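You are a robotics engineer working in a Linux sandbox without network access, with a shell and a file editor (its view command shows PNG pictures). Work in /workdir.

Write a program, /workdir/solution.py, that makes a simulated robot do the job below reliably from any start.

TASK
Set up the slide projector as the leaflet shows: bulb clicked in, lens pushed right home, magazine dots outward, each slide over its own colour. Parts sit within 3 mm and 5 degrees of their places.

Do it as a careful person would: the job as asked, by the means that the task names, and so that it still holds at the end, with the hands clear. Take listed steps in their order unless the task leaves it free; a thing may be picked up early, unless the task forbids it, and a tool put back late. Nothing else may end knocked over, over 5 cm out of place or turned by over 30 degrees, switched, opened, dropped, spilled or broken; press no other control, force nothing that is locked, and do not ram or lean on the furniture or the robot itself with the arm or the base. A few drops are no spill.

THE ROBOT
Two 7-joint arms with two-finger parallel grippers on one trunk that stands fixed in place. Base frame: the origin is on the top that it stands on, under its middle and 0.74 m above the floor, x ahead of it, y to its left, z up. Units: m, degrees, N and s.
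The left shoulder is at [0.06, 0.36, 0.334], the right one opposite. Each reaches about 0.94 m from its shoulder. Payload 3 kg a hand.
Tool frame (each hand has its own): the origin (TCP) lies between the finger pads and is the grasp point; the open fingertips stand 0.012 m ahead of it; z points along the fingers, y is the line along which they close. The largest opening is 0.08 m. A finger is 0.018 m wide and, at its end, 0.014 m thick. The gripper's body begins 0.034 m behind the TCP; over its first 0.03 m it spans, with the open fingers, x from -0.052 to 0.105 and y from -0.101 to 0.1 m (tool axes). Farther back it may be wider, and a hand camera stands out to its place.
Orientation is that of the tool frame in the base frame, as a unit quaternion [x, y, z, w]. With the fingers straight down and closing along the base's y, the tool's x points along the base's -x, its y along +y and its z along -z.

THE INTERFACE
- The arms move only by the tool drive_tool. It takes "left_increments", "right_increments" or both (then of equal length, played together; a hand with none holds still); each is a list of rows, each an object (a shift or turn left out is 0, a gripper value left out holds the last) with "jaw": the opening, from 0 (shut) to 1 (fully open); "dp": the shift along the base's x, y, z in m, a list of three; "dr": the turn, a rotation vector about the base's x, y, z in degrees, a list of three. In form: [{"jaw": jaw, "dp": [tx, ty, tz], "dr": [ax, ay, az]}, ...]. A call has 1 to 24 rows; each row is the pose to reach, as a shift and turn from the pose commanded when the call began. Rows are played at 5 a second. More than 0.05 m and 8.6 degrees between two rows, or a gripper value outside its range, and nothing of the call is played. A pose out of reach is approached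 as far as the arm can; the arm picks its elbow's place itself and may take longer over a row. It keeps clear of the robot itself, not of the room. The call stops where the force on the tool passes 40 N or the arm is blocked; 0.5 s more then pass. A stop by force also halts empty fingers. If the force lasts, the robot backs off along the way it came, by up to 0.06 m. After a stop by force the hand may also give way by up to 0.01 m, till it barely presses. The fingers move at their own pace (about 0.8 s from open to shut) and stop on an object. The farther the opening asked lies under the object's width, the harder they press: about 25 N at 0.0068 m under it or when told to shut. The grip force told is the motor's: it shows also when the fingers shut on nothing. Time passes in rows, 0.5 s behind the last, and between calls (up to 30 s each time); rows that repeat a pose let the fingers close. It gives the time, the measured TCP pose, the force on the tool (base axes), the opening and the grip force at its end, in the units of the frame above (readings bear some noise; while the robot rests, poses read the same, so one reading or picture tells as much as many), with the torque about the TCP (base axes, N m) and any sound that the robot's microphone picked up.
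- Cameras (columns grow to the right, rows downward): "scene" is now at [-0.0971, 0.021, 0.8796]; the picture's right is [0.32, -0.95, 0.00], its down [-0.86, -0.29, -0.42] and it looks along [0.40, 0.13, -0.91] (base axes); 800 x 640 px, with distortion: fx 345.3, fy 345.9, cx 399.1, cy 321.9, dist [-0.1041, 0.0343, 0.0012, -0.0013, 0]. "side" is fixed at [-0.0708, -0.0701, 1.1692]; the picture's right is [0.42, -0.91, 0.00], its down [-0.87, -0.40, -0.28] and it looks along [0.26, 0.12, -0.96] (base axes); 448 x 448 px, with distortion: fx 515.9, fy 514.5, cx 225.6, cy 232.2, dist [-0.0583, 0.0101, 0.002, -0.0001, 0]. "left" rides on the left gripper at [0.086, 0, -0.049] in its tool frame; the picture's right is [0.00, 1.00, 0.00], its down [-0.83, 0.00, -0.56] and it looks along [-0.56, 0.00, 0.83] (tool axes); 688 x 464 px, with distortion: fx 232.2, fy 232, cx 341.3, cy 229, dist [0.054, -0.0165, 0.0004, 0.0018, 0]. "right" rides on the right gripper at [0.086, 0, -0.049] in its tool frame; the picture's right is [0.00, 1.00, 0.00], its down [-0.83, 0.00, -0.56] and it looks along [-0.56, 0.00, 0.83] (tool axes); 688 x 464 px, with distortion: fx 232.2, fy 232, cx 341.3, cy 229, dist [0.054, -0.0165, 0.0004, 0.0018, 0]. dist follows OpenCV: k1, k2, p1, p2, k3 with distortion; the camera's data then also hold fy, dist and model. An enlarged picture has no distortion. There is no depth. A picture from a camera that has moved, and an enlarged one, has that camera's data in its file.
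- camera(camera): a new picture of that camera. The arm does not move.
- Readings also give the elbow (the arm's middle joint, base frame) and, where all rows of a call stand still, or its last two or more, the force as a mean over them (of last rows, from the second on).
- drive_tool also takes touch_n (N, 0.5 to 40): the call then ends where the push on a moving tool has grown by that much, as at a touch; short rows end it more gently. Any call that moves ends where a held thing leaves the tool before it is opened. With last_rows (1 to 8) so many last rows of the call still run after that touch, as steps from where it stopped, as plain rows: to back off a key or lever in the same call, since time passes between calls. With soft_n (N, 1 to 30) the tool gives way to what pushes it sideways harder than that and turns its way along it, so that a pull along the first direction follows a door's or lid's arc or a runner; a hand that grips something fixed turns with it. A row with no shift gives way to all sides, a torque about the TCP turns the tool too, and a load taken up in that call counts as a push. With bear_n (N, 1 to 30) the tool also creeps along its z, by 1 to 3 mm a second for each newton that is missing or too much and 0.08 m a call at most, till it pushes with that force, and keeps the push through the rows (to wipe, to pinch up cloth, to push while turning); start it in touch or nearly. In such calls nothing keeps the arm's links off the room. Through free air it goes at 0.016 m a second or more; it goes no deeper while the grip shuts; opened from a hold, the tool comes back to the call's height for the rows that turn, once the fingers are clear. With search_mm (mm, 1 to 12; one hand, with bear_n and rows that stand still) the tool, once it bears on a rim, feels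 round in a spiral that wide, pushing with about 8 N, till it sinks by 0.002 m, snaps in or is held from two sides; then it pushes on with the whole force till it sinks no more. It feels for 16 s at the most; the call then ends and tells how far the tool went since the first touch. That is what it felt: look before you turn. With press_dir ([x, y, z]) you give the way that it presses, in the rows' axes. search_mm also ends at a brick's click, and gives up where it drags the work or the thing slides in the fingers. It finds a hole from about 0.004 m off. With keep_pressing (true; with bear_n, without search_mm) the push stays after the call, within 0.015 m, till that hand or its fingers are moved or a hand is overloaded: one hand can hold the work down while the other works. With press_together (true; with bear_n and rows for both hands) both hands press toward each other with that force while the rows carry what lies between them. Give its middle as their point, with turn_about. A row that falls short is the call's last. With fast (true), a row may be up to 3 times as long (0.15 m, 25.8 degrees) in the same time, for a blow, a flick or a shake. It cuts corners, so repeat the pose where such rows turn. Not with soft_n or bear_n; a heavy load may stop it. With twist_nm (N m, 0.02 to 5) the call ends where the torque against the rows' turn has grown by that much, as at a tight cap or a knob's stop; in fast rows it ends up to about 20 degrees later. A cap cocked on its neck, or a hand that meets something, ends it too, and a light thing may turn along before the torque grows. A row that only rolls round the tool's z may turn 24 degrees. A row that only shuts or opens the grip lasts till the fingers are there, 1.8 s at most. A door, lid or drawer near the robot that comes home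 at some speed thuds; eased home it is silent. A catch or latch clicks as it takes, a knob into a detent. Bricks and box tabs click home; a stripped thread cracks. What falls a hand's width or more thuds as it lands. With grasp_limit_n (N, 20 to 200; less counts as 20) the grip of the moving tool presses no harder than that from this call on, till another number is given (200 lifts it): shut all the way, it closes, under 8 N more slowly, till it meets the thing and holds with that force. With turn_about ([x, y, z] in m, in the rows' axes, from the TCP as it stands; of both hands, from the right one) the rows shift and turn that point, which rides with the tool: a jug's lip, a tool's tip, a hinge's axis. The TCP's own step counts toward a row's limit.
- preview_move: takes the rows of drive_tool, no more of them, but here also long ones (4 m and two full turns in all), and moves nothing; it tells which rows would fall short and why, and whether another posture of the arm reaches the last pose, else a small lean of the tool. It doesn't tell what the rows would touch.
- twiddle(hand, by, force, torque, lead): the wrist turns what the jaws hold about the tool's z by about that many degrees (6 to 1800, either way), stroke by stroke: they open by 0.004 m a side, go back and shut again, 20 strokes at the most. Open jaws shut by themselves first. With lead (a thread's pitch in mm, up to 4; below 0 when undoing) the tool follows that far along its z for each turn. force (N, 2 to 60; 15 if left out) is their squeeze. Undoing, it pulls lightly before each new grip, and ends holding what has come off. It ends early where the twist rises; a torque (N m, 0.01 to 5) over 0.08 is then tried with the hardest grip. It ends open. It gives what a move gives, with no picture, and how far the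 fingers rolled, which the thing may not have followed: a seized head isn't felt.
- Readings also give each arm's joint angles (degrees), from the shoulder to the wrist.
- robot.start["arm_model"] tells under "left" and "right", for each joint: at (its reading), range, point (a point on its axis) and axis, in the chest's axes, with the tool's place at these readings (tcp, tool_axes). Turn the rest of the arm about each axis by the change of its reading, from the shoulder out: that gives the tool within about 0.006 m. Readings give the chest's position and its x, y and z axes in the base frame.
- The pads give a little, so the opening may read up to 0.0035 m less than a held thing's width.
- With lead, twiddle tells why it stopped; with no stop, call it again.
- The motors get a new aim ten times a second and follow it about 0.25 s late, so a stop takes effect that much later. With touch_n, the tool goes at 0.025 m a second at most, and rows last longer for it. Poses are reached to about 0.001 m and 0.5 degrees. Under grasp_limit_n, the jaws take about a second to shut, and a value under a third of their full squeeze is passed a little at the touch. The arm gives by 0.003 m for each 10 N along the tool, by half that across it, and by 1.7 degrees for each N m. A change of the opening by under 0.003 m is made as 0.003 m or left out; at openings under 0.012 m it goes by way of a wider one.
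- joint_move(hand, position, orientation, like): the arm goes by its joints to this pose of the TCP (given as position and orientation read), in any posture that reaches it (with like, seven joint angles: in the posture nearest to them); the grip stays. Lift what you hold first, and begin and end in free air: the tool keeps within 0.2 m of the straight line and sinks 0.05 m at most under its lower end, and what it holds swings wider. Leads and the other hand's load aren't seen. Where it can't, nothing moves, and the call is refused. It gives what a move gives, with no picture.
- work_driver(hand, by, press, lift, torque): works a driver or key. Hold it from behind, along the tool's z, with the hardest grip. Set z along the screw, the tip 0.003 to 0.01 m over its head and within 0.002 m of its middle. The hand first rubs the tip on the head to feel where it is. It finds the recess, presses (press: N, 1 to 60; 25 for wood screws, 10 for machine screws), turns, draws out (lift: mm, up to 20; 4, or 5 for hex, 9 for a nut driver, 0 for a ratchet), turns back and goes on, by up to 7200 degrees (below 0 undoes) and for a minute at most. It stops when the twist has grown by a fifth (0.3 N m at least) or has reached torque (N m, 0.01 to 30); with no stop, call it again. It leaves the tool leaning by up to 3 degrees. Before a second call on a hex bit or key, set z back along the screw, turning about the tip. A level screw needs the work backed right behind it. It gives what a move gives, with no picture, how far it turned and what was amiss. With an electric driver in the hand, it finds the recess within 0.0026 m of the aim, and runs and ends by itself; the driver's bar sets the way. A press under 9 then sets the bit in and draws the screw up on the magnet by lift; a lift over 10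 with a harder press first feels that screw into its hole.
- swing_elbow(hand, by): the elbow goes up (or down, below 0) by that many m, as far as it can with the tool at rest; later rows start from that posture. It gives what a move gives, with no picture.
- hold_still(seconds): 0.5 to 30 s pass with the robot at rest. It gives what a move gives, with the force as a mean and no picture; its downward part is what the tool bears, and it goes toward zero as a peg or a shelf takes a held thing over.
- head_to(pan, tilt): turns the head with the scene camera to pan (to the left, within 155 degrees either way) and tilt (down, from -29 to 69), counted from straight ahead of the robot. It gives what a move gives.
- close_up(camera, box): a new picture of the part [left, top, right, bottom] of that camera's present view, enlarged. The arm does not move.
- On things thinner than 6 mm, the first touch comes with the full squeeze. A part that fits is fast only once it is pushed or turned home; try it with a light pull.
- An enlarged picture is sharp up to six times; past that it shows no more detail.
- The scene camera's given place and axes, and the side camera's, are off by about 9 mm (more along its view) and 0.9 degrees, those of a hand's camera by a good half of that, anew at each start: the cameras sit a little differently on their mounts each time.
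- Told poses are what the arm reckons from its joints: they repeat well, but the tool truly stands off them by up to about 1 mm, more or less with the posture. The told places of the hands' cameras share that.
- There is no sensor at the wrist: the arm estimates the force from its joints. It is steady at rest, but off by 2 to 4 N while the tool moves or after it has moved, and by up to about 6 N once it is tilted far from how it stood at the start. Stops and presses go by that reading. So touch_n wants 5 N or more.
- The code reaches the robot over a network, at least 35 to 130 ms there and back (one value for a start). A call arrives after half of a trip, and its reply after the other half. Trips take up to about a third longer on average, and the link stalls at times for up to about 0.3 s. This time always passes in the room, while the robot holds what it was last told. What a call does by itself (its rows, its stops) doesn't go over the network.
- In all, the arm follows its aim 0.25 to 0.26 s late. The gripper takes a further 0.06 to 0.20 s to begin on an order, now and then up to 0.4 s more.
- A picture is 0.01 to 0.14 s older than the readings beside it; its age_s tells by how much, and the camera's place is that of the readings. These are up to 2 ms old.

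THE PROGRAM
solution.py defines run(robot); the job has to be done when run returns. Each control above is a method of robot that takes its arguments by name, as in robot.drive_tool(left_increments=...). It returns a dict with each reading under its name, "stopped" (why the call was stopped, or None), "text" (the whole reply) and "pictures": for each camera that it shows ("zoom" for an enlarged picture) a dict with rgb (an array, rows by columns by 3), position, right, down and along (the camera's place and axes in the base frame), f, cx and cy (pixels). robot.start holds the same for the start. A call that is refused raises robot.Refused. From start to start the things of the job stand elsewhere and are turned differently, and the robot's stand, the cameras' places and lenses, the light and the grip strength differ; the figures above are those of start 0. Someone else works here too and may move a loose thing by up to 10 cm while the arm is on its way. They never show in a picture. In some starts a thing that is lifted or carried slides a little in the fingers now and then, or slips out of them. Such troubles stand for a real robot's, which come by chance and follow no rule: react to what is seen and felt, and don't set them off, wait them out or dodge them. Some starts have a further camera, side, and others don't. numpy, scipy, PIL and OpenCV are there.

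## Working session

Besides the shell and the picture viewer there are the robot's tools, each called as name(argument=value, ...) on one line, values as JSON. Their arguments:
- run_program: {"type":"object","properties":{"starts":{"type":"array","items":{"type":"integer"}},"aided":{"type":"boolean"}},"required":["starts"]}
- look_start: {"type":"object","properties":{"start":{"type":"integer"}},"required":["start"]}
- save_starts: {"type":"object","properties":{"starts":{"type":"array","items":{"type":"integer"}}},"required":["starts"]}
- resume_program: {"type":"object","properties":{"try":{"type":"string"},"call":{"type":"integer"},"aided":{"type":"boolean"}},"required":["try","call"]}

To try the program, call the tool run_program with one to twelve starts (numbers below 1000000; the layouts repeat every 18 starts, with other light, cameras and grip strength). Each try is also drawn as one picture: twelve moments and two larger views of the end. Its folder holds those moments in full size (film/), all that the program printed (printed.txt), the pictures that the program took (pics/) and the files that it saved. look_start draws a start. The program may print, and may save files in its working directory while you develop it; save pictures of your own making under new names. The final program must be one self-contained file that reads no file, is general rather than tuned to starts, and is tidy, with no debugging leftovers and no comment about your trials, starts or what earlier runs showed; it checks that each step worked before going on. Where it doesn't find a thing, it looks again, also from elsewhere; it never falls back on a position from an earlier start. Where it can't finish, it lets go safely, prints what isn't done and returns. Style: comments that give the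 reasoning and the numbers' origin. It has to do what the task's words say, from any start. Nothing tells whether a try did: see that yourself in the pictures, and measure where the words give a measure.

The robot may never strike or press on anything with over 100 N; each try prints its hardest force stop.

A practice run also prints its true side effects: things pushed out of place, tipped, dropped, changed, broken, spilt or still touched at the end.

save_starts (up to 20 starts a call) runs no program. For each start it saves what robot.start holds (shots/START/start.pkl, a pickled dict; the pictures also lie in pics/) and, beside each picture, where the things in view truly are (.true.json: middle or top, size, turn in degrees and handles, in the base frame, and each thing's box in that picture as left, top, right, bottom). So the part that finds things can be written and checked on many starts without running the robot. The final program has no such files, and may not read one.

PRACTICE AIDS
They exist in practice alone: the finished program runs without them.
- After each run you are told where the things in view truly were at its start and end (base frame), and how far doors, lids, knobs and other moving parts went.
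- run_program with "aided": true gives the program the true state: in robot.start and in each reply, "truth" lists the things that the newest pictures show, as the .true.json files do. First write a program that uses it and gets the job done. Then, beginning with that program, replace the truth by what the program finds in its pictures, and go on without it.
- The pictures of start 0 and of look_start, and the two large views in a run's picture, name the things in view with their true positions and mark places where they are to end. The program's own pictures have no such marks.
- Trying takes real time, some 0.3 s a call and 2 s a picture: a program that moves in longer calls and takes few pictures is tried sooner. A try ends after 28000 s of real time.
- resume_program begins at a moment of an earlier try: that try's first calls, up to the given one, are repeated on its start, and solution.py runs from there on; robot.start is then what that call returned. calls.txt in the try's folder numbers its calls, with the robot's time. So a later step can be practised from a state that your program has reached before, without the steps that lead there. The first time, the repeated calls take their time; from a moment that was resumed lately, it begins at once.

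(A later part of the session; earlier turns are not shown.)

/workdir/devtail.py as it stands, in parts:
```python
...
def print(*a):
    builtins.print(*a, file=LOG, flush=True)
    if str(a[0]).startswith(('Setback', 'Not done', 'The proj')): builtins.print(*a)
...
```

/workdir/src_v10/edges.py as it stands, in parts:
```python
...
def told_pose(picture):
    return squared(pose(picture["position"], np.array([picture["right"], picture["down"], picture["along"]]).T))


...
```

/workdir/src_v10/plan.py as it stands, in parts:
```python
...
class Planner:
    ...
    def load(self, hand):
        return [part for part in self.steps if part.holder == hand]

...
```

```bash
cd /workdir && cat runs/086_start920/pics/060_zoom.json; cat > findbulb.py <<'E'
import json, glob, numpy as np, cv2, sys
runs = {'085_start916':(301,177,-88),'086_start920':(271,219,-100),'086_start925':(233,94,-25),'086_start926':(287,183,-8)}
rows=[]
for d,(x,y,a) in runs.items():
    a=np.radians(a); R=np.array([[np.cos(a),-np.sin(a)],[np.sin(a),np.cos(a)]])
    p=np.r_[(np.array([x,y])+R@[-93,42]),88]/1000
    row=[]
    for f in sorted(glob.glob(f'runs/{d}/pics/*_zoom.json')):
        j=json.load(open(f))
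        j=j.get('camera',j) if isinstance(j.get('camera'),dict) else j
        v=p-np.array(j['position']); z=v@j['along']
        if z<=0 or z>0.25: continue
        im=cv2.imread(f[:-5]+'.png')
        u=j['cx']+j['f']*(v@j['right'])/z; w=j['cy']+j['f']*(v@j['down'])/z
        r=int(j['f']*0.035/z)
        if r*0.5<u<im.shape[1]-r*0.5 and r*0.5<w<im.shape[0]-r*0.5:
            M=np.array([[80/r,0,80-u*80/r],[0,80/r,80-w*80/r]])
            c=cv2.warpAffine(im,M,(160,160))
            cv2.putText(c,d[-3:]+' '+f.split('/')[-1][:3],(2,12),0,0.4,(0,255,255),1)
            row.append(c)
    print(d,len(row))
    row=(row+[np.zeros((160,160,3),np.uint8)]*12)[:12]
    rows.append(np.hstack(row[:6])); rows.append(np.hstack(row[6:]))
cv2.imwrite('v/bulbs.png',np.vstack(rows))
E
python3 findbulb.py
```

```text
{"position": [0.4159, 0.2622, 0.1635], "right": [-0.4158, -0.9095, 0.0008], "down": [-0.7016, 0.3214, 0.636], "along": [-0.5787, 0.2638, -0.7717], "f": 498.5, "cx": 334.6, "cy": -8.3, "age_s": 0.103}085_start916 23
086_start920 21
086_start925 19
086_start926 21
```

View /workdir/v/bulbs.png

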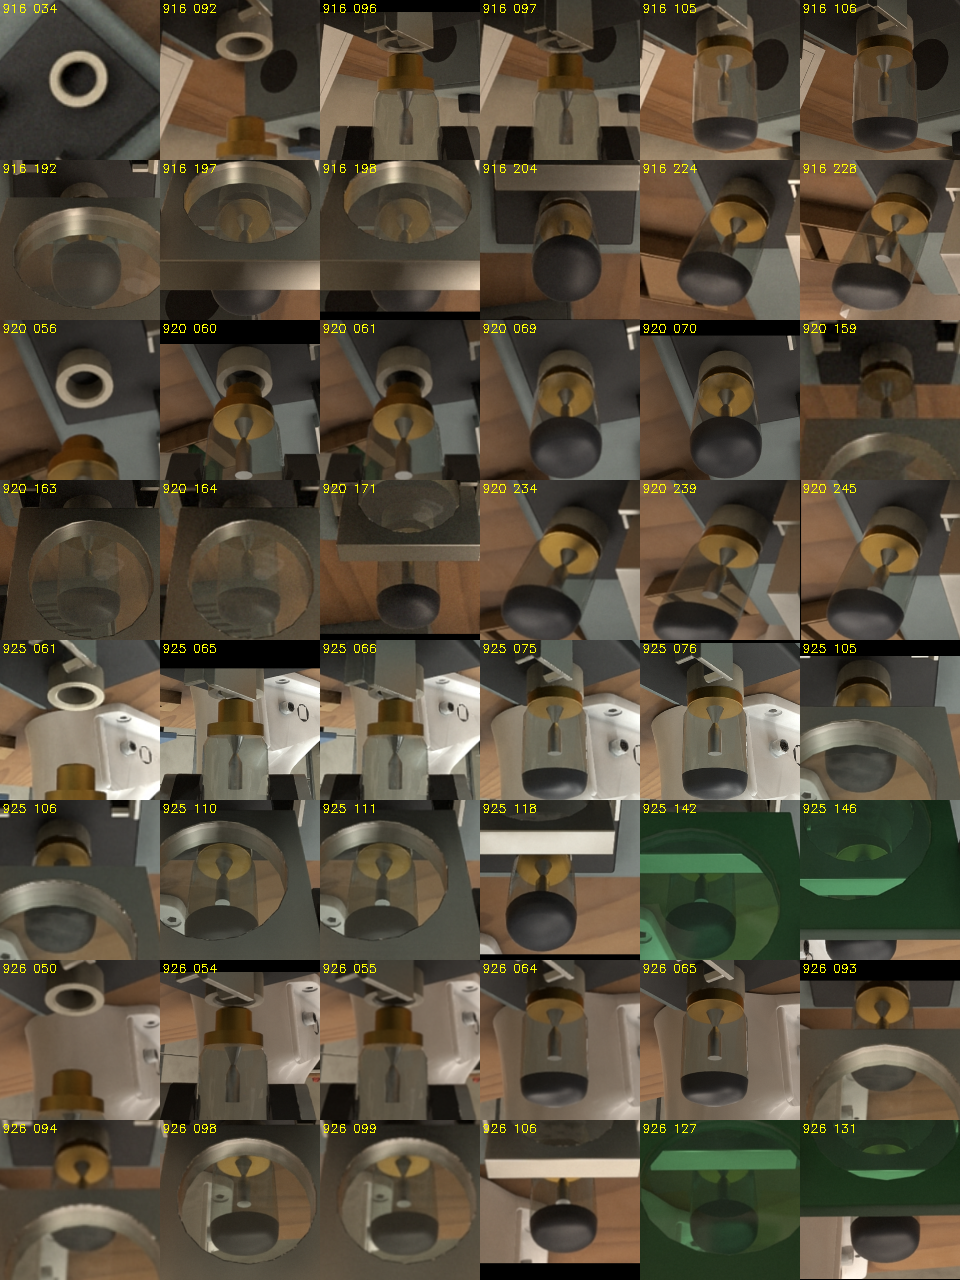

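run_program(starts=[1017,1018,1019,1020,1021,1022,1023,1024,1025])

```text
start 1017: the program ran to its end; ended at 751 s after 503 calls; force stops 0; side effects: none; picture: runs/087_start1017/film.png
truly, at the start (base frame, m): slide projector middle [0.354, 0.034, 0.059], turned -167.0 degrees; condenser lens middle [0.222, 0.239, 0.03], turned -92.0 degrees; heat filter middle [0.22, 0.195, 0.03], turned -92.0 degrees; lamp house cover middle [0.38, 0.278, 0.048], turned 59.0 degrees; projection lens middle [0.447, -0.154, 0.03], turned -93.0 degrees; slide magazine middle [0.476, -0.282, 0.014], turned 84.0 degrees; red slide middle [0.219, -0.3, 0.029], turned -54.0 degrees; white slide middle [0.154, -0.213, 0.029], turned -54.0 degrees; blue slide middle [0.24, -0.329, 0.029], turned -54.0 degrees; yellow slide middle [0.176, -0.242, 0.029], turned -54.0 degrees; green slide middle [0.197, -0.271, 0.029], turned -54.0 degrees; projector bulb middle [0.139, 0.213, 0.014], turned -74.0 degrees; leaflet middle [0.632, 0.007, 0.133], turned -91.0 degrees; lens cradle middle [0.446, -0.158, 0.008], turned -93.0 degrees; slide rack middle [0.197, -0.271, 0.009], turned -54.0 degrees
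truly, at the end (base frame, m): slide projector middle [0.354, 0.034, 0.059], turned -167.0 degrees; condenser lens middle [0.417, 0.005, 0.084], turned -167.0 degrees; heat filter middle [0.382, -0.003, 0.084], turned -167.0 degrees; lamp house cover middle [0.418, 0.005, 0.098], turned 13.0 degrees; projection lens middle [0.291, -0.025, 0.083], turned -167.0 degrees; slide magazine middle [0.341, 0.087, 0.064], turned -167.0 degrees; red slide middle [0.384, 0.098, 0.079], turned 13.0 degrees; white slide middle [0.363, 0.091, 0.079], turned 13.0 degrees; blue slide middle [0.341, 0.087, 0.079], turned -166.0 degrees; yellow slide middle [0.319, 0.082, 0.079], turned -167.0 degrees; green slide middle [0.298, 0.077, 0.079], turned -166.0 degrees; projector bulb middle [0.455, 0.014, 0.088], turned -45.0 degrees
Setback: the left arm would come too near the robot.
Setback: the left arm would come too near the robot.
Setback: something is in the way of the fingers at the white slide.
The projector is set up.

start 1018: the program ran to its end; ended at 899 s after 610 calls; force stops 0; side effects: none; picture: runs/087_start1018/film.png
truly, at the start (base frame, m): slide projector middle [0.293, 0.167, 0.059], turned -100.0 degrees; condenser lens middle [0.197, 0.397, 0.03], turned -98.0 degrees; heat filter middle [0.191, 0.353, 0.03], turned -98.0 degrees; lamp house cover middle [0.388, 0.451, 0.048], turned -168.0 degrees; projection lens middle [0.472, 0.02, 0.023], turned -10.0 degrees; slide magazine middle [0.546, -0.215, 0.014], turned 114.0 degrees; red slide middle [0.28, -0.171, 0.029], turned -104.0 degrees; white slide middle [0.307, -0.066, 0.029], turned -104.0 degrees; blue slide middle [0.272, -0.206, 0.029], turned -104.0 degrees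; yellow slide middle [0.298, -0.101, 0.029], turned -104.0 degrees; green slide middle [0.289, -0.136, 0.029], turned -104.0 degrees; projector bulb middle [0.325, 0.581, 0.014], turned -95.0 degrees; leaflet middle [0.628, 0.206, 0.133], turned -90.0 degrees; lamp block middle [0.26, 0.495, 0.01], turned -90.0 degrees; glass rack middle [0.194, 0.375, 0.01], turned -98.0 degrees
truly, at the end (base frame, m): slide projector middle [0.293, 0.167, 0.059], turned -100.0 degrees; condenser lens middle [0.344, 0.213, 0.084], turned 81.0 degrees; heat filter middle [0.336, 0.177, 0.084], turned -100.0 degrees; lamp house cover middle [0.343, 0.214, 0.098], turned 80.0 degrees; projection lens middle [0.322, 0.086, 0.083], turned -100.0 degrees; slide magazine middle [0.239, 0.176, 0.064], turned -100.0 degrees; red slide middle [0.246, 0.219, 0.079], turned -100.0 degrees; white slide middle [0.242, 0.198, 0.079], turned -100.0 degrees; blue slide middle [0.239, 0.176, 0.079], turned -100.0 degrees; yellow slide middle [0.235, 0.155, 0.079], turned -100.0 degrees; green slide middle [0.233, 0.133, 0.079], turned -100.0 degrees; projector bulb middle [0.35, 0.251, 0.088], turned 150.0 degrees; lamp block middle [0.26, 0.495, 0.01], turned -90.0 degrees
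Setback: the bulb seems to have slipped.
Setback: the bulb seems to have slipped.
Setback: the bulb seems to have slipped.
Setback: the bulb seems to have slipped.
Setback: the bulb seems to have slipped.
The projector is set up.

start 1019: the program ran to its end; ended at 675 s after 476 calls; force stops 0; side effects: none; picture: runs/087_start1019/film.png
truly, at the start (base frame, m): slide projector middle [0.317, 0.22, 0.059], turned -101.0 degrees; condenser lens middle [0.226, 0.459, 0.03], turned -74.0 degrees; heat filter middle [0.239, 0.416, 0.03], turned -74.0 degrees; lamp house cover middle [0.395, 0.544, 0.048], turned 174.0 degrees; projection lens middle [0.426, 0.017, 0.03], turned -84.0 degrees; slide magazine middle [0.585, -0.105, 0.014], turned 45.0 degrees; red slide middle [0.309, -0.129, 0.029], turned -78.0 degrees; white slide middle [0.287, -0.024, 0.029], turned -78.0 degrees; blue slide middle [0.317, -0.165, 0.029], turned -78.0 degrees; yellow slide middle [0.295, -0.059, 0.029], turned -78.0 degrees; green slide middle [0.302, -0.094, 0.029], turned -78.0 degrees; projector bulb middle [0.143, 0.565, 0.014], turned 111.0 degrees; lens cradle middle [0.426, 0.013, 0.008], turned -84.0 degrees; leaflet middle [0.576, 0.247, 0.133], turned -89.0 degrees; slide rack middle [0.302, -0.094, 0.009], turned -78.0 degrees; glass rack middle [0.232, 0.437, 0.01], turned -74.0 degrees
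truly, at the end (base frame, m): slide projector middle [0.317, 0.22, 0.059], turned -101.0 degrees; condenser lens middle [0.368, 0.265, 0.084], turned -101.0 degrees; heat filter middle [0.362, 0.23, 0.084], turned -101.0 degrees; lamp house cover middle [0.37, 0.266, 0.098], turned 79.0 degrees; projection lens middle [0.344, 0.138, 0.083], turned -101.0 degrees; slide magazine middle [0.264, 0.231, 0.064], turned -101.0 degrees; red slide middle [0.273, 0.274, 0.079], turned -101.0 degrees; white slide middle [0.269, 0.252, 0.079], turned -101.0 degrees; blue slide middle [0.264, 0.231, 0.079], turned -101.0 degrees; yellow slide middle [0.261, 0.21, 0.079], turned -101.0 degrees; green slide middle [0.255, 0.187, 0.079], turned -101.0 degrees; projector bulb middle [0.376, 0.303, 0.088], turned -109.0 degrees; lamp block middle [0.209, 0.559, 0.01], turned -104.0 degrees; glass rack middle [0.232, 0.437, 0.01], turned -74.0 degrees
The projector is set up.

start 1020: the program ran to its end; ended at 796 s after 530 calls; force stops 0; side effects: none; picture: runs/087_start1020/film.png
truly, at the start (base frame, m): slide projector middle [0.265, 0.019, 0.059], turned -179.0 degrees; condenser lens middle [0.275, 0.215, 0.03], turned -92.0 degrees; heat filter middle [0.273, 0.171, 0.03], turned -92.0 degrees; lamp house cover middle [0.372, 0.291, 0.048], turned 87.0 degrees; projection lens middle [0.439, -0.03, 0.023], turned 105.0 degrees; slide magazine middle [0.49, -0.379, 0.014], turned 20.0 degrees; red slide middle [0.226, -0.292, 0.029], turned -108.0 degrees; white slide middle [0.259, -0.189, 0.029], turned -108.0 degrees; blue slide middle [0.215, -0.327, 0.029], turned -108.0 degrees; yellow slide middle [0.248, -0.224, 0.029], turned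 -108.0 degrees; green slide middle [0.237, -0.258, 0.029], turned -108.0 degrees; projector bulb middle [0.168, 0.221, 0.014], turned 112.0 degrees; leaflet middle [0.645, -0.029, 0.133], turned -93.0 degrees; lens cradle middle [0.425, -0.225, 0.008], turned -90.0 degrees; slide rack middle [0.237, -0.258, 0.009], turned -108.0 degrees
truly, at the end (base frame, m): slide projector middle [0.265, 0.019, 0.059], turned -179.0 degrees; condenser lens middle [0.32, -0.022, 0.084], turned -178.0 degrees; heat filter middle [0.284, -0.023, 0.084], turned -178.0 degrees; lamp house cover middle [0.322, -0.021, 0.098], turned -178.0 degrees; projection lens middle [0.191, -0.025, 0.083], turned -179.0 degrees; slide magazine middle [0.263, 0.073, 0.064], turned -179.0 degrees; red slide middle [0.306, 0.074, 0.079], turned -179.0 degrees; white slide middle [0.285, 0.073, 0.079], turned -179.0 degrees; blue slide middle [0.263, 0.072, 0.079], turned -179.0 degrees; yellow slide middle [0.24, 0.073, 0.079], turned -179.0 degrees; green slide middle [0.219, 0.072, 0.079], turned -179.0 degrees; projector bulb middle [0.359, -0.021, 0.088], turned 67.0 degrees
Setback: the right hand didn't get there: stopped in row 8 (right hand): the held thing left the tool; the commanded pose is now the measured one.
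Setback: the right arm didn't get there: stopped (right hand): the held thing left the tool; the commanded pose is now the measured one.
Setback: the red slide seems to have slipped.
The projector is set up.

start 1021: the program ran to its end; ended at 647 s after 438 calls; force stops 0; side effects: none; picture: runs/087_start1021/film.png
truly, at the start (base frame, m): slide projector middle [0.258, -0.123, 0.059], turned 89.0 degrees; condenser lens middle [0.246, 0.115, 0.03], turned -109.0 degrees; heat filter middle [0.232, 0.074, 0.03], turned -109.0 degrees; lamp house cover middle [0.4, 0.178, 0.048], turned -105.0 degrees; projection lens middle [0.424, -0.145, 0.023], turned -112.0 degrees; slide magazine middle [0.487, -0.519, 0.014], turned -129.0 degrees; red slide middle [0.338, -0.412, 0.029], turned -67.0 degrees; white slide middle [0.296, -0.312, 0.029], turned -67.0 degrees; blue slide middle [0.352, -0.445, 0.029], turned -67.0 degrees; yellow slide middle [0.31, -0.346, 0.029], turned -67.0 degrees; green slide middle [0.324, -0.379, 0.029], turned -67.0 degrees; projector bulb middle [0.062, 0.238, 0.014], turned 115.0 degrees; leaflet middle [0.638, -0.074, 0.133], turned -85.0 degrees; slide rack middle [0.324, -0.379, 0.009], turned -67.0 degrees; lens cradle middle [0.425, -0.325, 0.008], turned -90.0 degrees; glass rack middle [0.239, 0.095, 0.01], turned -109.0 degrees
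truly, at the end (base frame, m): slide projector middle [0.258, -0.123, 0.059], turned 89.0 degrees; condenser lens middle [0.215, -0.176, 0.084], turned 89.0 degrees; heat filter middle [0.216, -0.14, 0.084], turned 88.0 degrees; lamp house cover middle [0.214, -0.177, 0.098], turned -92.0 degrees; projection lens middle [0.217, -0.047, 0.083], turned 89.0 degrees; slide magazine middle [0.313, -0.124, 0.064], turned 89.0 degrees; red slide middle [0.312, -0.168, 0.079], turned -92.0 degrees; white slide middle [0.311, -0.146, 0.079], turned 89.0 degrees; blue slide middle [0.313, -0.124, 0.079], turned -92.0 degrees; yellow slide middle [0.313, -0.102, 0.079], turned 89.0 degrees; green slide middle [0.314, -0.08, 0.079], turned 89.0 degrees; projector bulb middle [0.214, -0.215, 0.088], turned -51.0 degrees; slide rack middle [0.324, -0.378, 0.009], turned -67.0 degrees
The projector is set up.

start 1022: the program ran to its end; ended at 760 s after 506 calls; force stops 0; side effects: none; picture: runs/087_start1022/film.png
truly, at the start (base frame, m): slide projector middle [0.287, 0.065, 0.059], turned 178.0 degrees; condenser lens middle [0.228, 0.265, 0.03], turned -81.0 degrees; heat filter middle [0.235, 0.221, 0.03], turned -81.0 degrees; lamp house cover middle [0.401, 0.257, 0.048], turned 100.0 degrees; projection lens middle [0.415, -0.106, 0.023], turned 92.0 degrees; slide magazine middle [0.448, -0.285, 0.014], turned 93.0 degrees; red slide middle [0.168, -0.253, 0.029], turned -112.0 degrees; white slide middle [0.208, -0.152, 0.029], turned -112.0 degrees; blue slide middle [0.154, -0.286, 0.029], turned -112.0 degrees; yellow slide middle [0.194, -0.186, 0.029], turned -112.0 degrees; green slide middle [0.181, -0.219, 0.029],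 turned -112.0 degrees; projector bulb middle [0.079, 0.241, 0.014], turned 179.0 degrees; leaflet middle [0.582, 0.014, 0.133], turned -93.0 degrees; lens cradle middle [0.375, -0.175, 0.008], turned -90.0 degrees
truly, at the end (base frame, m): slide projector middle [0.287, 0.065, 0.059], turned 178.0 degrees; condenser lens middle [0.34, 0.021, 0.084], turned 178.0 degrees; heat filter middle [0.304, 0.023, 0.084], turned 178.0 degrees; lamp house cover middle [0.341, 0.02, 0.098], turned 179.0 degrees; projection lens middle [0.211, 0.026, 0.083], turned 178.0 degrees; slide magazine middle [0.29, 0.118, 0.064], turned 178.0 degrees; red slide middle [0.334, 0.116, 0.079], turned 178.0 degrees; white slide middle [0.312, 0.116, 0.079], turned 178.0 degrees; blue slide middle [0.291, 0.117, 0.079], turned 178.0 degrees; yellow slide middle [0.268, 0.119, 0.079], turned 178.0 degrees; green slide middle [0.247, 0.12, 0.079], turned 178.0 degrees; projector bulb middle [0.379, 0.019, 0.088], turned -166.0 degrees
The projector is set up.

start 1023: the program ran to its end; ended at 703 s after 467 calls; force stops 0; side effects: none; picture: runs/087_start1023/film.png
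truly, at the start (base frame, m): slide projector middle [0.304, 0.12, 0.059], turned 100.0 degrees; condenser lens middle [0.333, 0.358, 0.03], turned -101.0 degrees; heat filter middle [0.325, 0.315, 0.03], turned -101.0 degrees; lamp house cover middle [0.425, 0.495, 0.048], turned -123.0 degrees; projection lens middle [0.392, -0.072, 0.023], turned 179.0 degrees; slide magazine middle [0.536, -0.258, 0.014], turned 98.0 degrees; red slide middle [0.236, -0.162, 0.029], turned -125.0 degrees; white slide middle [0.298, -0.073, 0.029], turned -125.0 degrees; blue slide middle [0.215, -0.191, 0.029], turned -125.0 degrees; yellow slide middle [0.277, -0.103, 0.029], turned -125.0 degrees; green slide middle [0.256, -0.132, 0.029], turned -125.0 degrees; glass rack middle [0.329, 0.337, 0.01], turned -101.0 degrees; leaflet middle [0.615, 0.089, 0.133], turned -96.0 degrees; lens cradle middle [0.425, -0.125, 0.008], turned -90.0 degrees; lamp block middle [0.26, 0.445, 0.01], turned -90.0 degrees; slide rack middle [0.256, -0.132, 0.009], turned -125.0 degrees
truly, at the end (base frame, m): slide projector middle [0.304, 0.12, 0.059], turned 100.0 degrees; condenser lens middle [0.272, 0.06, 0.084], turned 100.0 degrees; heat filter middle [0.266, 0.095, 0.084], turned 100.0 degrees; lamp house cover middle [0.273, 0.06, 0.098], turned 100.0 degrees; projection lens middle [0.249, 0.187, 0.083], turned 100.0 degrees; slide magazine middle [0.357, 0.13, 0.064], turned 100.0 degrees; red slide middle [0.364, 0.087, 0.079], turned 100.0 degrees; white slide middle [0.362, 0.109, 0.079], turned 100.0 degrees; blue slide middle [0.357, 0.13, 0.079], turned 100.0 degrees; yellow slide middle [0.354, 0.152, 0.079], turned 100.0 degrees; green slide middle [0.349, 0.173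, 0.079], turned 100.0 degrees; lamp block middle [0.26, 0.445, 0.01], turned -90.0 degrees
The projector is set up.

start 1024: the program ran to its end; ended at 792 s after 542 calls; force stops 0; side effects: none; picture: runs/087_start1024/film.png
truly, at the start (base frame, m): slide projector middle [0.301, 0.177, 0.059], turned -88.0 degrees; condenser lens middle [0.232, 0.393, 0.03], turned -106.0 degrees; heat filter middle [0.22, 0.351, 0.03], turned -106.0 degrees; lamp house cover middle [0.36, 0.434, 0.048], turned 100.0 degrees; projection lens middle [0.403, -0.007, 0.022], turned 100.0 degrees; slide magazine middle [0.302, -0.242, 0.014], turned 69.0 degrees; red slide middle [0.255, -0.097, 0.029], turned -114.0 degrees; white slide middle [0.3, 0.001, 0.029], turned -114.0 degrees; blue slide middle [0.241, -0.13, 0.029], turned -114.0 degrees; yellow slide middle [0.285, -0.032, 0.029], turned -114.0 degrees; green slide middle [0.27, -0.064, 0.029], turned -114.0 degrees; projector bulb middle [0.059, 0.484, 0.014], turned 71.0 degrees; leaflet middle [0.565, 0.153, 0.133], turned -87.0 degrees; glass rack middle [0.226, 0.372, 0.01], turned -106.0 degrees; lamp block middle [0.21, 0.495, 0.01], turned -90.0 degrees; lens cradle middle [0.374, -0.077, 0.008], turned -90.0 degrees
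truly, at the end (base frame, m): slide projector middle [0.301, 0.177, 0.059], turned -88.0 degrees; condenser lens middle [0.342, 0.232, 0.084], turned -88.0 degrees; heat filter middle [0.342, 0.195, 0.084], turned -89.0 degrees; lamp house cover middle [0.341, 0.232, 0.098], turned 91.0 degrees; projection lens middle [0.345, 0.103, 0.083], turned -89.0 degrees; slide magazine middle [0.246, 0.176, 0.064], turned -88.0 degrees; red slide middle [0.245, 0.22, 0.079], turned -88.0 degrees; white slide middle [0.246, 0.198, 0.079], turned -88.0 degrees; blue slide middle [0.245, 0.176, 0.079], turned -88.0 degrees; yellow slide middle [0.248, 0.154, 0.079], turned -88.0 degrees; green slide middle [0.248, 0.133, 0.079], turned -88.0 degrees; projector bulb middle [0.34, 0.271, 0.088], turned -37.0 degrees; lamp block middle [0.21, 0.495, 0.01], turned -90.0 degrees
The projector is set up.

start 1025: the program ran to its end; ended at 838 s after 558 calls; force stops 0; side effects: none; picture: runs/087_start1025/film.png
truly, at the start (base frame, m): slide projector middle [0.3, 0.009, 0.059], turned 175.0 degrees; condenser lens middle [0.322, 0.255, 0.03], turned -107.0 degrees; heat filter middle [0.309, 0.213, 0.03], turned -107.0 degrees; lamp house cover middle [0.502, 0.288, 0.048], turned -150.0 degrees; projection lens middle [0.369, -0.177, 0.023], turned -94.0 degrees; slide magazine middle [0.462, -0.397, 0.014], turned 171.0 degrees; red slide middle [0.224, -0.318, 0.029], turned -124.0 degrees; white slide middle [0.285, -0.229, 0.029], turned -124.0 degrees; blue slide middle [0.204, -0.348, 0.029], turned -124.0 degrees; yellow slide middle [0.265, -0.259, 0.029], turned -124.0 degrees; green slide middle [0.244, -0.289, 0.029], turned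 -124.0 degrees; projector bulb middle [0.079, 0.202, 0.014], turned 110.0 degrees; lens cradle middle [0.425, -0.225, 0.008], turned -90.0 degrees; leaflet middle [0.598, -0.052, 0.133], turned -83.0 degrees; slide rack middle [0.244, -0.289, 0.009], turned -124.0 degrees; glass rack middle [0.315, 0.234, 0.01], turned -107.0 degrees
truly, at the end (base frame, m): slide projector middle [0.3, 0.009, 0.059], turned 175.0 degrees; condenser lens middle [0.351, -0.037, 0.084], turned 175.0 degrees; heat filter middle [0.315, -0.034, 0.084], turned 175.0 degrees; lamp house cover middle [0.351, -0.038, 0.098], turned 175.0 degrees; projection lens middle [0.222, -0.026, 0.083], turned 175.0 degrees; slide magazine middle [0.305, 0.064, 0.064], turned 175.0 degrees; red slide middle [0.35, 0.06, 0.079], turned 175.0 degrees; white slide middle [0.327, 0.062, 0.079], turned 175.0 degrees; blue slide middle [0.305, 0.063, 0.079], turned -5.0 degrees; yellow slide middle [0.284, 0.066, 0.079], turned 175.0 degrees; green slide middle [0.261, 0.068, 0.079], turned 175.0 degrees; projector bulb middle [0.389, -0.041, 0.088], turned -32.0 degrees
Setback: the left arm finds no way.
Setback: something is in the way of the fingers at the lens.
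Setback: something is in the way of the fingers at the lens.
Setback: the fingers missed the magazine.
The projector is set up.
```

```bash
cd /workdir && grep -n -i -E "trial|practi[cs]e|truth|pickle|open\(|imwrite|\.save|debug|TODO |earlier run|start [0-9]|tried|seed" solution.py; grep -n "^import\|^from" solution.py; grep -n "print(" solution.py; sed -n 1,45p solution.py
```

```text
685:def fit(shape, T, shots, spread, reach, screens=(), axes=None, blur=0.00025, seed=0):
695:    rng = np.random.default_rng(seed)
1081:        seeds = self.shot.on_level(np.argwhere((self.likeness(colour) > 0.4) > self.covered)[:, ::-1], key[2])[:, :2]
1082:        seeds = seeds[((seeds > area[0]) & (seeds < area[1])).all(1)]
1083:        cells, index, counts = np.unique(np.round(seeds / step) @ [1, 1e4], return_inverse=True, return_counts=True)
1086:        seeds = np.column_stack([np.bincount(index, seeds[:, i]) / counts for i in (0, 1)])
1087:        yaws, seeds = np.tile(yaws, len(seeds)), np.repeat(seeds, len(yaws), 0)
1089:        places = np.column_stack([seeds[:, 0] - c * key[0] + s * key[1], seeds[:, 1] - s * key[0] - c * key[1], yaws])
1760:                tried = sum(np.linalg.norm(place - end) < 0.035 for place in self.dead_ends)
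1762:                moves.append((5 * length + cramped + 30 * littered + swept / 2 + 6 * tried, move))
1813:        for tried, place in enumerate(CHANCE.permutation(self.bare)[:400]):
1814:            if tried % 60 == 59 and not count:
1971:    def measure(self, shot, part, spread, reach, axes=None, blur=0.00025, seeds=range(6)):
1975:        return max((Sighting(*fit(part.shape, T, [shot], spread, reach, screens, axes, blur, seed)) for seed in seeds),
1979:        """The fit of most value from several starts; the better ones are tried again and again from near by."""
2250:        sighting = self.measure(shot, part, spread, reach, blur=0.0006, seeds=range(3))
2562:        sighting = self.measure(shot, home, spread, reach, seeds=range(3))
2747:        todo = self.todo()
11:import itertools
12:import re
13:from collections import namedtuple
15:import cv2
16:import numpy as np
17:from scipy import ndimage
18:from scipy.spatial import ConvexHull
19:from scipy.spatial.transform import Rotation
2794:                print(f"Setback: {setback}.")
2802:                print(f"Setback: {setback}.")
2804:        print(f"Not done: {left}." if left else "The projector is set up.")
"""Sets up the slide projector: bulb, condenser, heat filter, cover, lens, magazine, and then the five slides.

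The head's camera finds the things by their colours, and a hand's camera then fits an edge model to each before
it is taken, while it is held, and once it is in. Hands, grips and postures are chosen by what they cost among
boxes that stand for the things; a part goes from hand to hand, or by way of the table, if no one grip will do.
Every contact is made under a force limit. When a step fails, the job looks at everything anew and goes on from
what it finds.

Lengths are in m, angles in degrees and poses are 4 x 4 matrices; only the sizes of things are written in mm.
"""
import itertools
import re
from collections import namedtuple

import cv2
import numpy as np
from scipy import ndimage
from scipy.spatial import ConvexHull
from scipy.spatial.transform import Rotation

CHANCE = np.random.default_rng(0)  # for searches that are to go another way when they are repeated


# ---------------------------------------------------------------- small geometry
SIGNS = np.array(list(itertools.product((-1, 1), repeat=3)))  # the corners of a cube
SAME = np.eye(4)


def unit(v):
    v = np.asarray(v, float)
    return v / np.linalg.norm(v, axis=-1, keepdims=True)


def pose(p=(0, 0, 0), rot=None):
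    """A 4 x 4 pose from a place and a rotation matrix."""
    T = np.eye(4)
    T[:3, 3] = p
    if rot is not None:
        T[:3, :3] = rot
    return T


def turn(axis, degrees):
    """A pose that only turns about x, y or z."""
    return pose(rot=Rotation.from_euler(axis, degrees, degrees=True).as_matrix())
```

```bash
cd /workdir && cmp solution.py cand_v10.py && echo same && cat > ends087.txt <<'E'
1017: 354 34 59 -167; 417 5 84 -167; 382 -3 84 -167; 418 5 98 13; 291 -25 83 -167; 341 87 64 -167; 384 98 79 13; 363 91 79 13; 341 87 79 -166; 319 82 79 -167; 298 77 79 -166; 455 14 88 -45
1018: 293 167 59 -100; 344 213 84 81; 336 177 84 -100; 343 214 98 80; 322 86 83 -100; 239 176 64 -100; 246 219 79 -100; 242 198 79 -100; 239 176 79 -100; 235 155 79 -100; 233 133 79 -100; 350 251 88 150
1019: 317 220 59 -101; 368 265 84 -101; 362 230 84 -101; 370 266 98 79; 344 138 83 -101; 264 231 64 -101; 273 274 79 -101; 269 252 79 -101; 264 231 79 -101; 261 210 79 -101; 255 187 79 -101; 376 303 88 -109
1020: 265 19 59 -179; 320 -22 84 -178; 284 -23 84 -178; 322 -21 98 -178; 191 -25 83 -179; 263 73 64 -179; 306 74 79 -179; 285 73 79 -179; 263 72 79 -179; 240 73 79 -179; 219 72 79 -179; 359 -21 88 67
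1021: 258 -123 59 89; 215 -176 84 89; 216 -140 84 88; 214 -177 98 -92; 217 -47 83 89; 313 -124 64 89; 312 -168 79 -92; 311 -146 79 89; 313 -124 79 -92; 313 -102 79 89; 314 -80 79 89; 214 -215 88 -51
1022: 287 65 59 178; 340 21 84 178; 304 23 84 178; 341 20 98 179; 211 26 83 178; 290 118 64 178; 334 116 79 178; 312 116 79 178; 291 117 79 178; 268 119 79 178; 247 120 79 178; 379 19 88 -166
1023: 304 120 59 100; 272 60 84 100; 266 95 84 100; 273 60 98 100; 249 187 83 100; 357 130 64 100; 364 87 79 100; 362 109 79 100; 357 130 79 100; 354 152 79 100; 349 173 79 100
1024: 301 177 59 -88; 342 232 84 -88; 342 195 84 -89; 341 232 98 91; 345 103 83 -89; 246 176 64 -88; 245 220 79 -88; 246 198 79 -88; 245 176 79 -88; 248 154 79 -88; 248 133 79 -88; 340 271 88 -37
1025: 300 9 59 175; 351 -37 84 175; 315 -34 84 175; 351 -38 98 175; 222 -26 83 175; 305 64 64 175; 350 60 79 175; 327 62 79 175; 305 63 79 -5; 284 66 79 175; 261 68 79 175; 389 -41 88 -32
E
python3 chk.py ends087.txt
sed -i "s/^runs = .*/runs = {'087_start1023':(304,120,100)}/" findbulb.py && python3 findbulb.py
grep -h -c "Setback" runs/08[567]_*/printed.txt | tr '\n' ' '; echo; grep -l -E "left the tool|slipped out" runs/08[567]_*/printed.txt; cat runs/08[567]_*/printed.txt | sed -E 's/(red|white|blue|yellow|green) //; s/(left|right) (arm|hand)/X/g; s/row [0-9]+//' | sort | uniq -c | sort -rn
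```

```text
same
1017 worst 1.3 mm (red), 1 deg bulb
1018 worst 1.6 mm (fil), 1 deg bulb
1019 worst 1.6 mm (yellow), 0 deg bulb
1020 worst 1.7 mm (yellow), 1 deg bulb
1021 worst 1.3 mm (lens), 1 deg bulb
1022 worst 2.5 mm (blue), 1 deg bulb
1023 worst 1.8 mm (lens), 0 deg bulb not listed
1024 worst 2.1 mm (blue), 1 deg bulb
1025 worst 1.8 mm (red), 0 deg bulb
087_start1023 18
0 2 1 0 0 0 0 3 2 2 3 0 1 0 2 2 0 2 0 3 5 0 3 0 0 0 0 4 
runs/086_start918/printed.txt
runs/087_start1020/printed.txt
     28 The projector is set up.
      8 Setback: the slide seems to have slipped.
      6 Setback: the bulb seems to have slipped.
      6 Setback: the X would come too near the robot.
      5 Setback: something is in the way of the fingers at the lens.
      2 Setback: the heat filter seems to have slipped.
      2 Setback: the X didn't get there: stopped in  (X): the held thing left the tool; the commanded pose is now the measuone.
      1 Setback: the magazine's dots don't face outward.
      1 Setback: the magazine isn't right home.
      1 Setback: the fingers missed the magazine.
      1 Setback: the X finds no way.
      1 Setback: the X didn't get there: stopped (X): the held thing left the tool; the commanded pose is now the measuone.
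      1 Setback: something is in the way of the fingers at the slide.
```

View /workdir/runs/087_start1020/film.png

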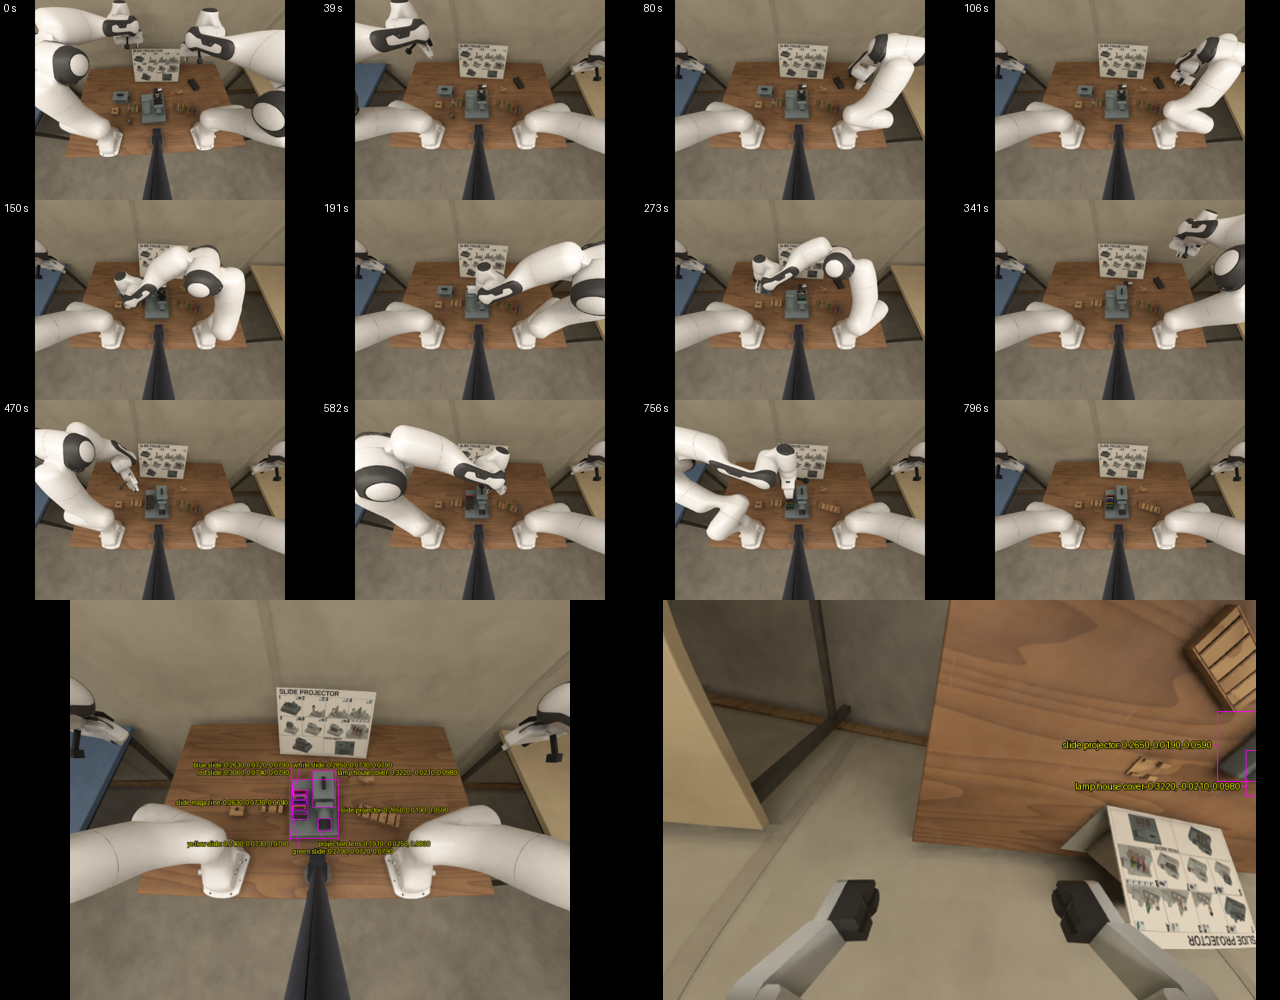

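View /workdir/v/bulbs.png

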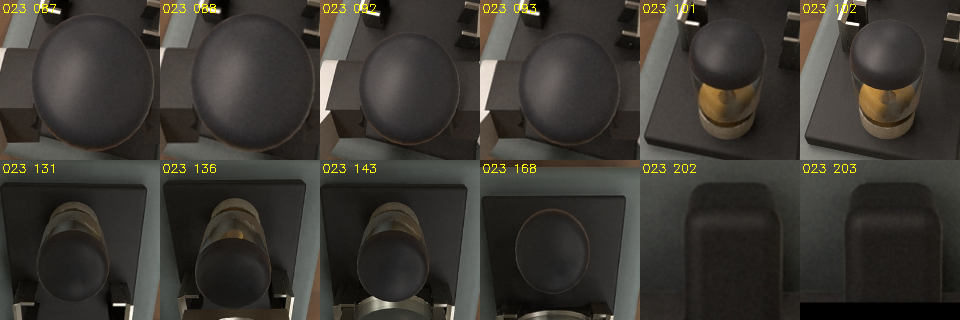

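```bash
cd /workdir && for d in 086_start918 087_start1020; do echo $d; grep -n -i -E "left the tool|thud|snap|click" runs/$d/calls.txt | cut -c1-200; done; cat runs/085_start905/printed.txt; for d in runs/08[567]_*; do cmp -s $d/solution.py solution.py || echo "differs $d"; done; grep -c -i "thud" runs/08[567]_*/calls.txt | grep -v ":0"; cat cl.py; cat mont.py
```

```text
086_start918
087_start1020
The projector is set up.
import sys
L=[l.split() for l in open(sys.argv[1]+'/calls.txt')]
a,b=int(sys.argv[2]),int(sys.argv[3])
ab=dict(drive_tool='D',joint_move='J',close_up='z',hold_still='h',preview_move='p',head_to='H')
print(' '.join((f'[{l[0]}:{float(l[1]):.0f}s]' if int(l[0])%10==0 else '')+ab.get(l[3],l[3]) for l in L[a:b]))
import sys,cv2,numpy as np
# mont.py out cols width files...
out,cols,w=sys.argv[1],int(sys.argv[2]),int(sys.argv[3])
ims=[]
for f in sys.argv[4:]:
    im=cv2.imread(f); im=cv2.resize(im,(w,int(im.shape[0]*w/im.shape[1])),interpolation=cv2.INTER_AREA)
    cv2.putText(im,f.split('/')[-1][:-4],(4,16),0,0.5,(0,255,255),1); ims.append(im)
h=max(i.shape[0] for i in ims)
ims=[np.vstack([i,np.zeros((h-i.shape[0],w,3),np.uint8)]) for i in ims]
while len(ims)%cols: ims.append(np.zeros_like(ims[0]))
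cv2.imwrite(out,np.vstack([np.hstack(ims[i:i+cols]) for i in range(0,len(ims),cols)]))
```

View /workdir/runs/085_start905/film.png

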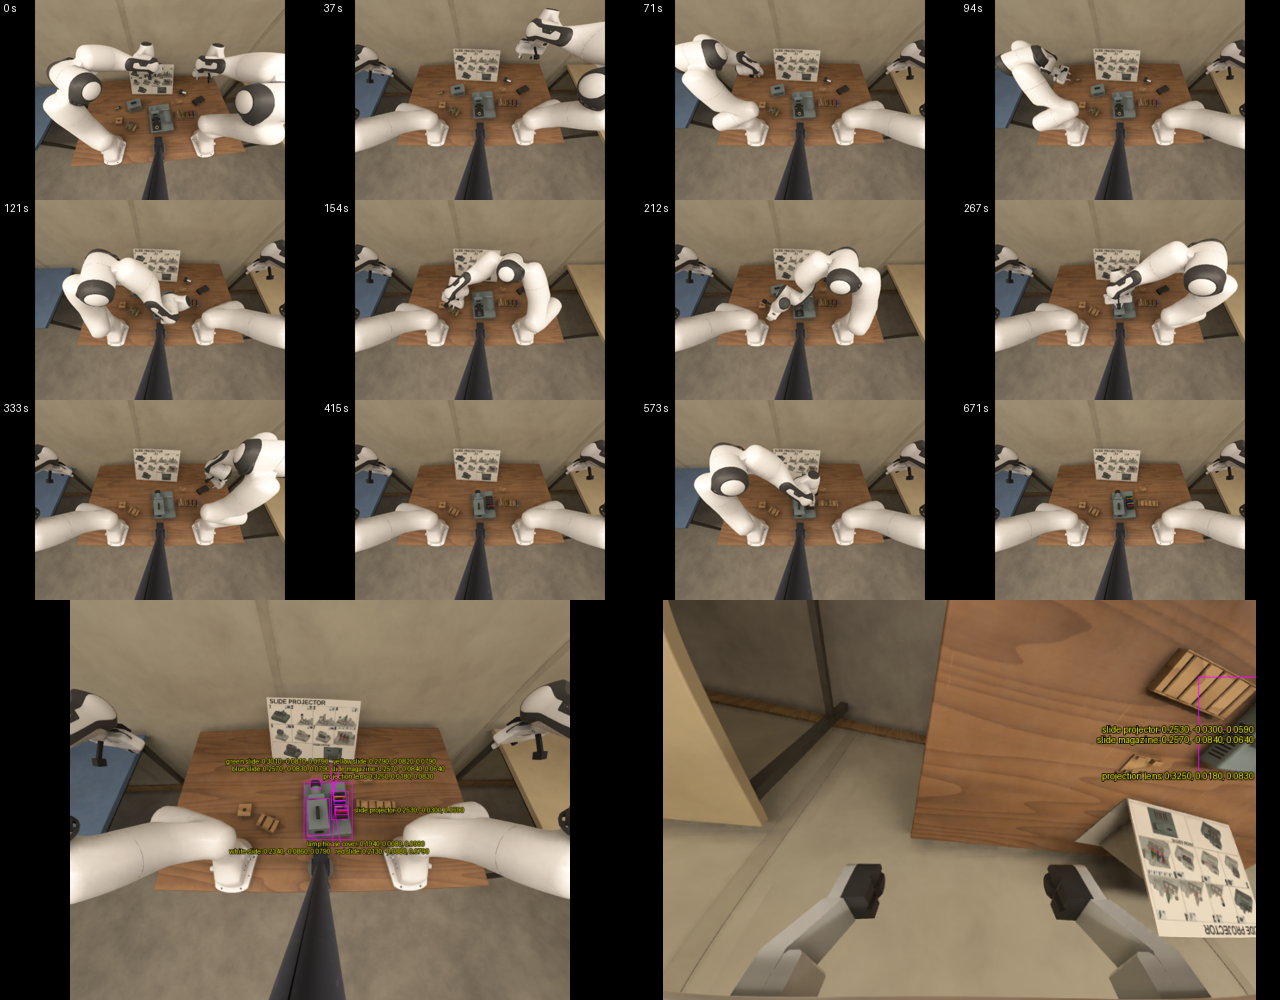

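```bash
cd /workdir && for d in runs/*; do n=$(basename $d); [ -f $d/solution.py ] || continue; h=$(md5sum < $d/solution.py | cut -c1-6); t=$(grep -c "truth" $d/solution.py); l=$(tail -n 1 $d/printed.txt 2>/dev/null | cut -c1-70); echo "${n%%_*} $h truth=$t | $l"; done | awk '$1+0>=55' | uniq -c | tail -70; python3 -m py_compile solution.py && cmp solution.py runs/087_start1025/solution.py && echo final-ok
```

```text
      1 055 a1b862 truth=6 | The projector is set up.
      1 056 6e1d5f truth=7 | Not done: bulb, condenser, heat filter, cover, lens, magazine, red sli
      1 056 6e1d5f truth=7 | The projector is set up.
      1 056 6e1d5f truth=7 | Not done: magazine, red slide, white slide, blue slide, yellow slide, 
      1 056 6e1d5f truth=7 | Not done: red slide, blue slide, green slide.
      1 056 6e1d5f truth=7 | Not done: condenser, heat filter, cover, lens, magazine, red slide, wh
      1 056 6e1d5f truth=7 | Not done: cover, lens, magazine, red slide, white slide, blue slide, y
      3 057 765e23 truth=7 | The projector is set up.
      1 057 765e23 truth=7 | Not done: condenser, heat filter, cover, lens, magazine, red slide, wh
      1 057 765e23 truth=7 | The projector is set up.
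      1 057 765e23 truth=7 | Not done: red slide, blue slide.
      2 057 765e23 truth=7 | The projector is set up.
      1 058 bd35a1 truth=6 | The projector is set up.
      6 059 8df412 truth=0 | The projector is set up.
     12 060 8df412 truth=0 | The projector is set up.
      3 061 a5c5c1 truth=6 | The projector is set up.
      1 062 8cc1dc truth=0 | stopped (right hand): the force on the tool passed its limit at 40 N (
      1 063 8cc1dc truth=0 | head pan, tilt: [0.0, 66.1]
      1 064 bb45b5 truth=0 | ['time: 313.4', 'right_position: [0.5452, -0.4284, 0.2666]', 'right_or
      1 065 bb45b5 truth=0 | []
      1 066 c2c58d truth=0 | ['time: 716.3', 'left_force: [9.5, 0.7, -2.3]', 'left_wrist_torque: [-
      1 067 c2c58d truth=0 | ['time: 720.8', 'left_force: [-0.5, 0.7, -1.1]', 'left_wrist_torque: [
      1 068 c2c58d truth=0 | ['time: 257.2', 'left_force: [0.8, -1.1, -1.2]', 'left_wrist_torque: [
      1 069 c2c58d truth=0 | ['time: 259.9', 'left_force: [0.2, -1.9, 0.2]', 'left_wrist_torque: [0
      6 070 da16ea truth=6 | The projector is set up.
      9 071 0c04df truth=0 | The projector is set up.
      1 072 e6a48b truth=0 | 
      9 073 0c04df truth=0 | The projector is set up.
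      3 074 da16ea truth=6 | The projector is set up.
      1 075 8e6861 truth=1 | [{'name': 'slide projector', 'centre': [0.287, 0.065, 0.059], 'size': 
      2 076 ecfaeb truth=6 | The projector is set up.
      9 077 42d5ce truth=0 | The projector is set up.
      1 078 42d5ce truth=0 | Not done: cover, lens, magazine, red slide, white slide, blue slide, y
      1 078 42d5ce truth=0 | The projector is set up.
      1 078 42d5ce truth=0 | Not done: lens, magazine, red slide, white slide, blue slide, yellow s
      6 078 42d5ce truth=0 | The projector is set up.
      1 079 25979b truth=6 | The projector is set up.
      1 080 9935af truth=6 | The projector is set up.
      6 081 2bade4 truth=7 | The projector is set up.
      2 081 2bade4 truth=7 | Not done: lens, magazine.
      1 081 2bade4 truth=7 | The projector is set up.
      1 082 8428af truth=6 | The projector is set up.
      1 083 90d95f truth=6 | The projector is set up.
      5 084 8af512 truth=0 | The projector is set up.
      1 084 8af512 truth=0 | Not done: bulb, condenser, heat filter, cover, lens, magazine, red sli
      3 084 8af512 truth=0 | The projector is set up.
     10 085 cf50b1 truth=0 | The projector is set up.
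      9 086 cf50b1 truth=0 | The projector is set up.
      9 087 cf50b1 truth=0 | The projector is set up.
final-ok
```

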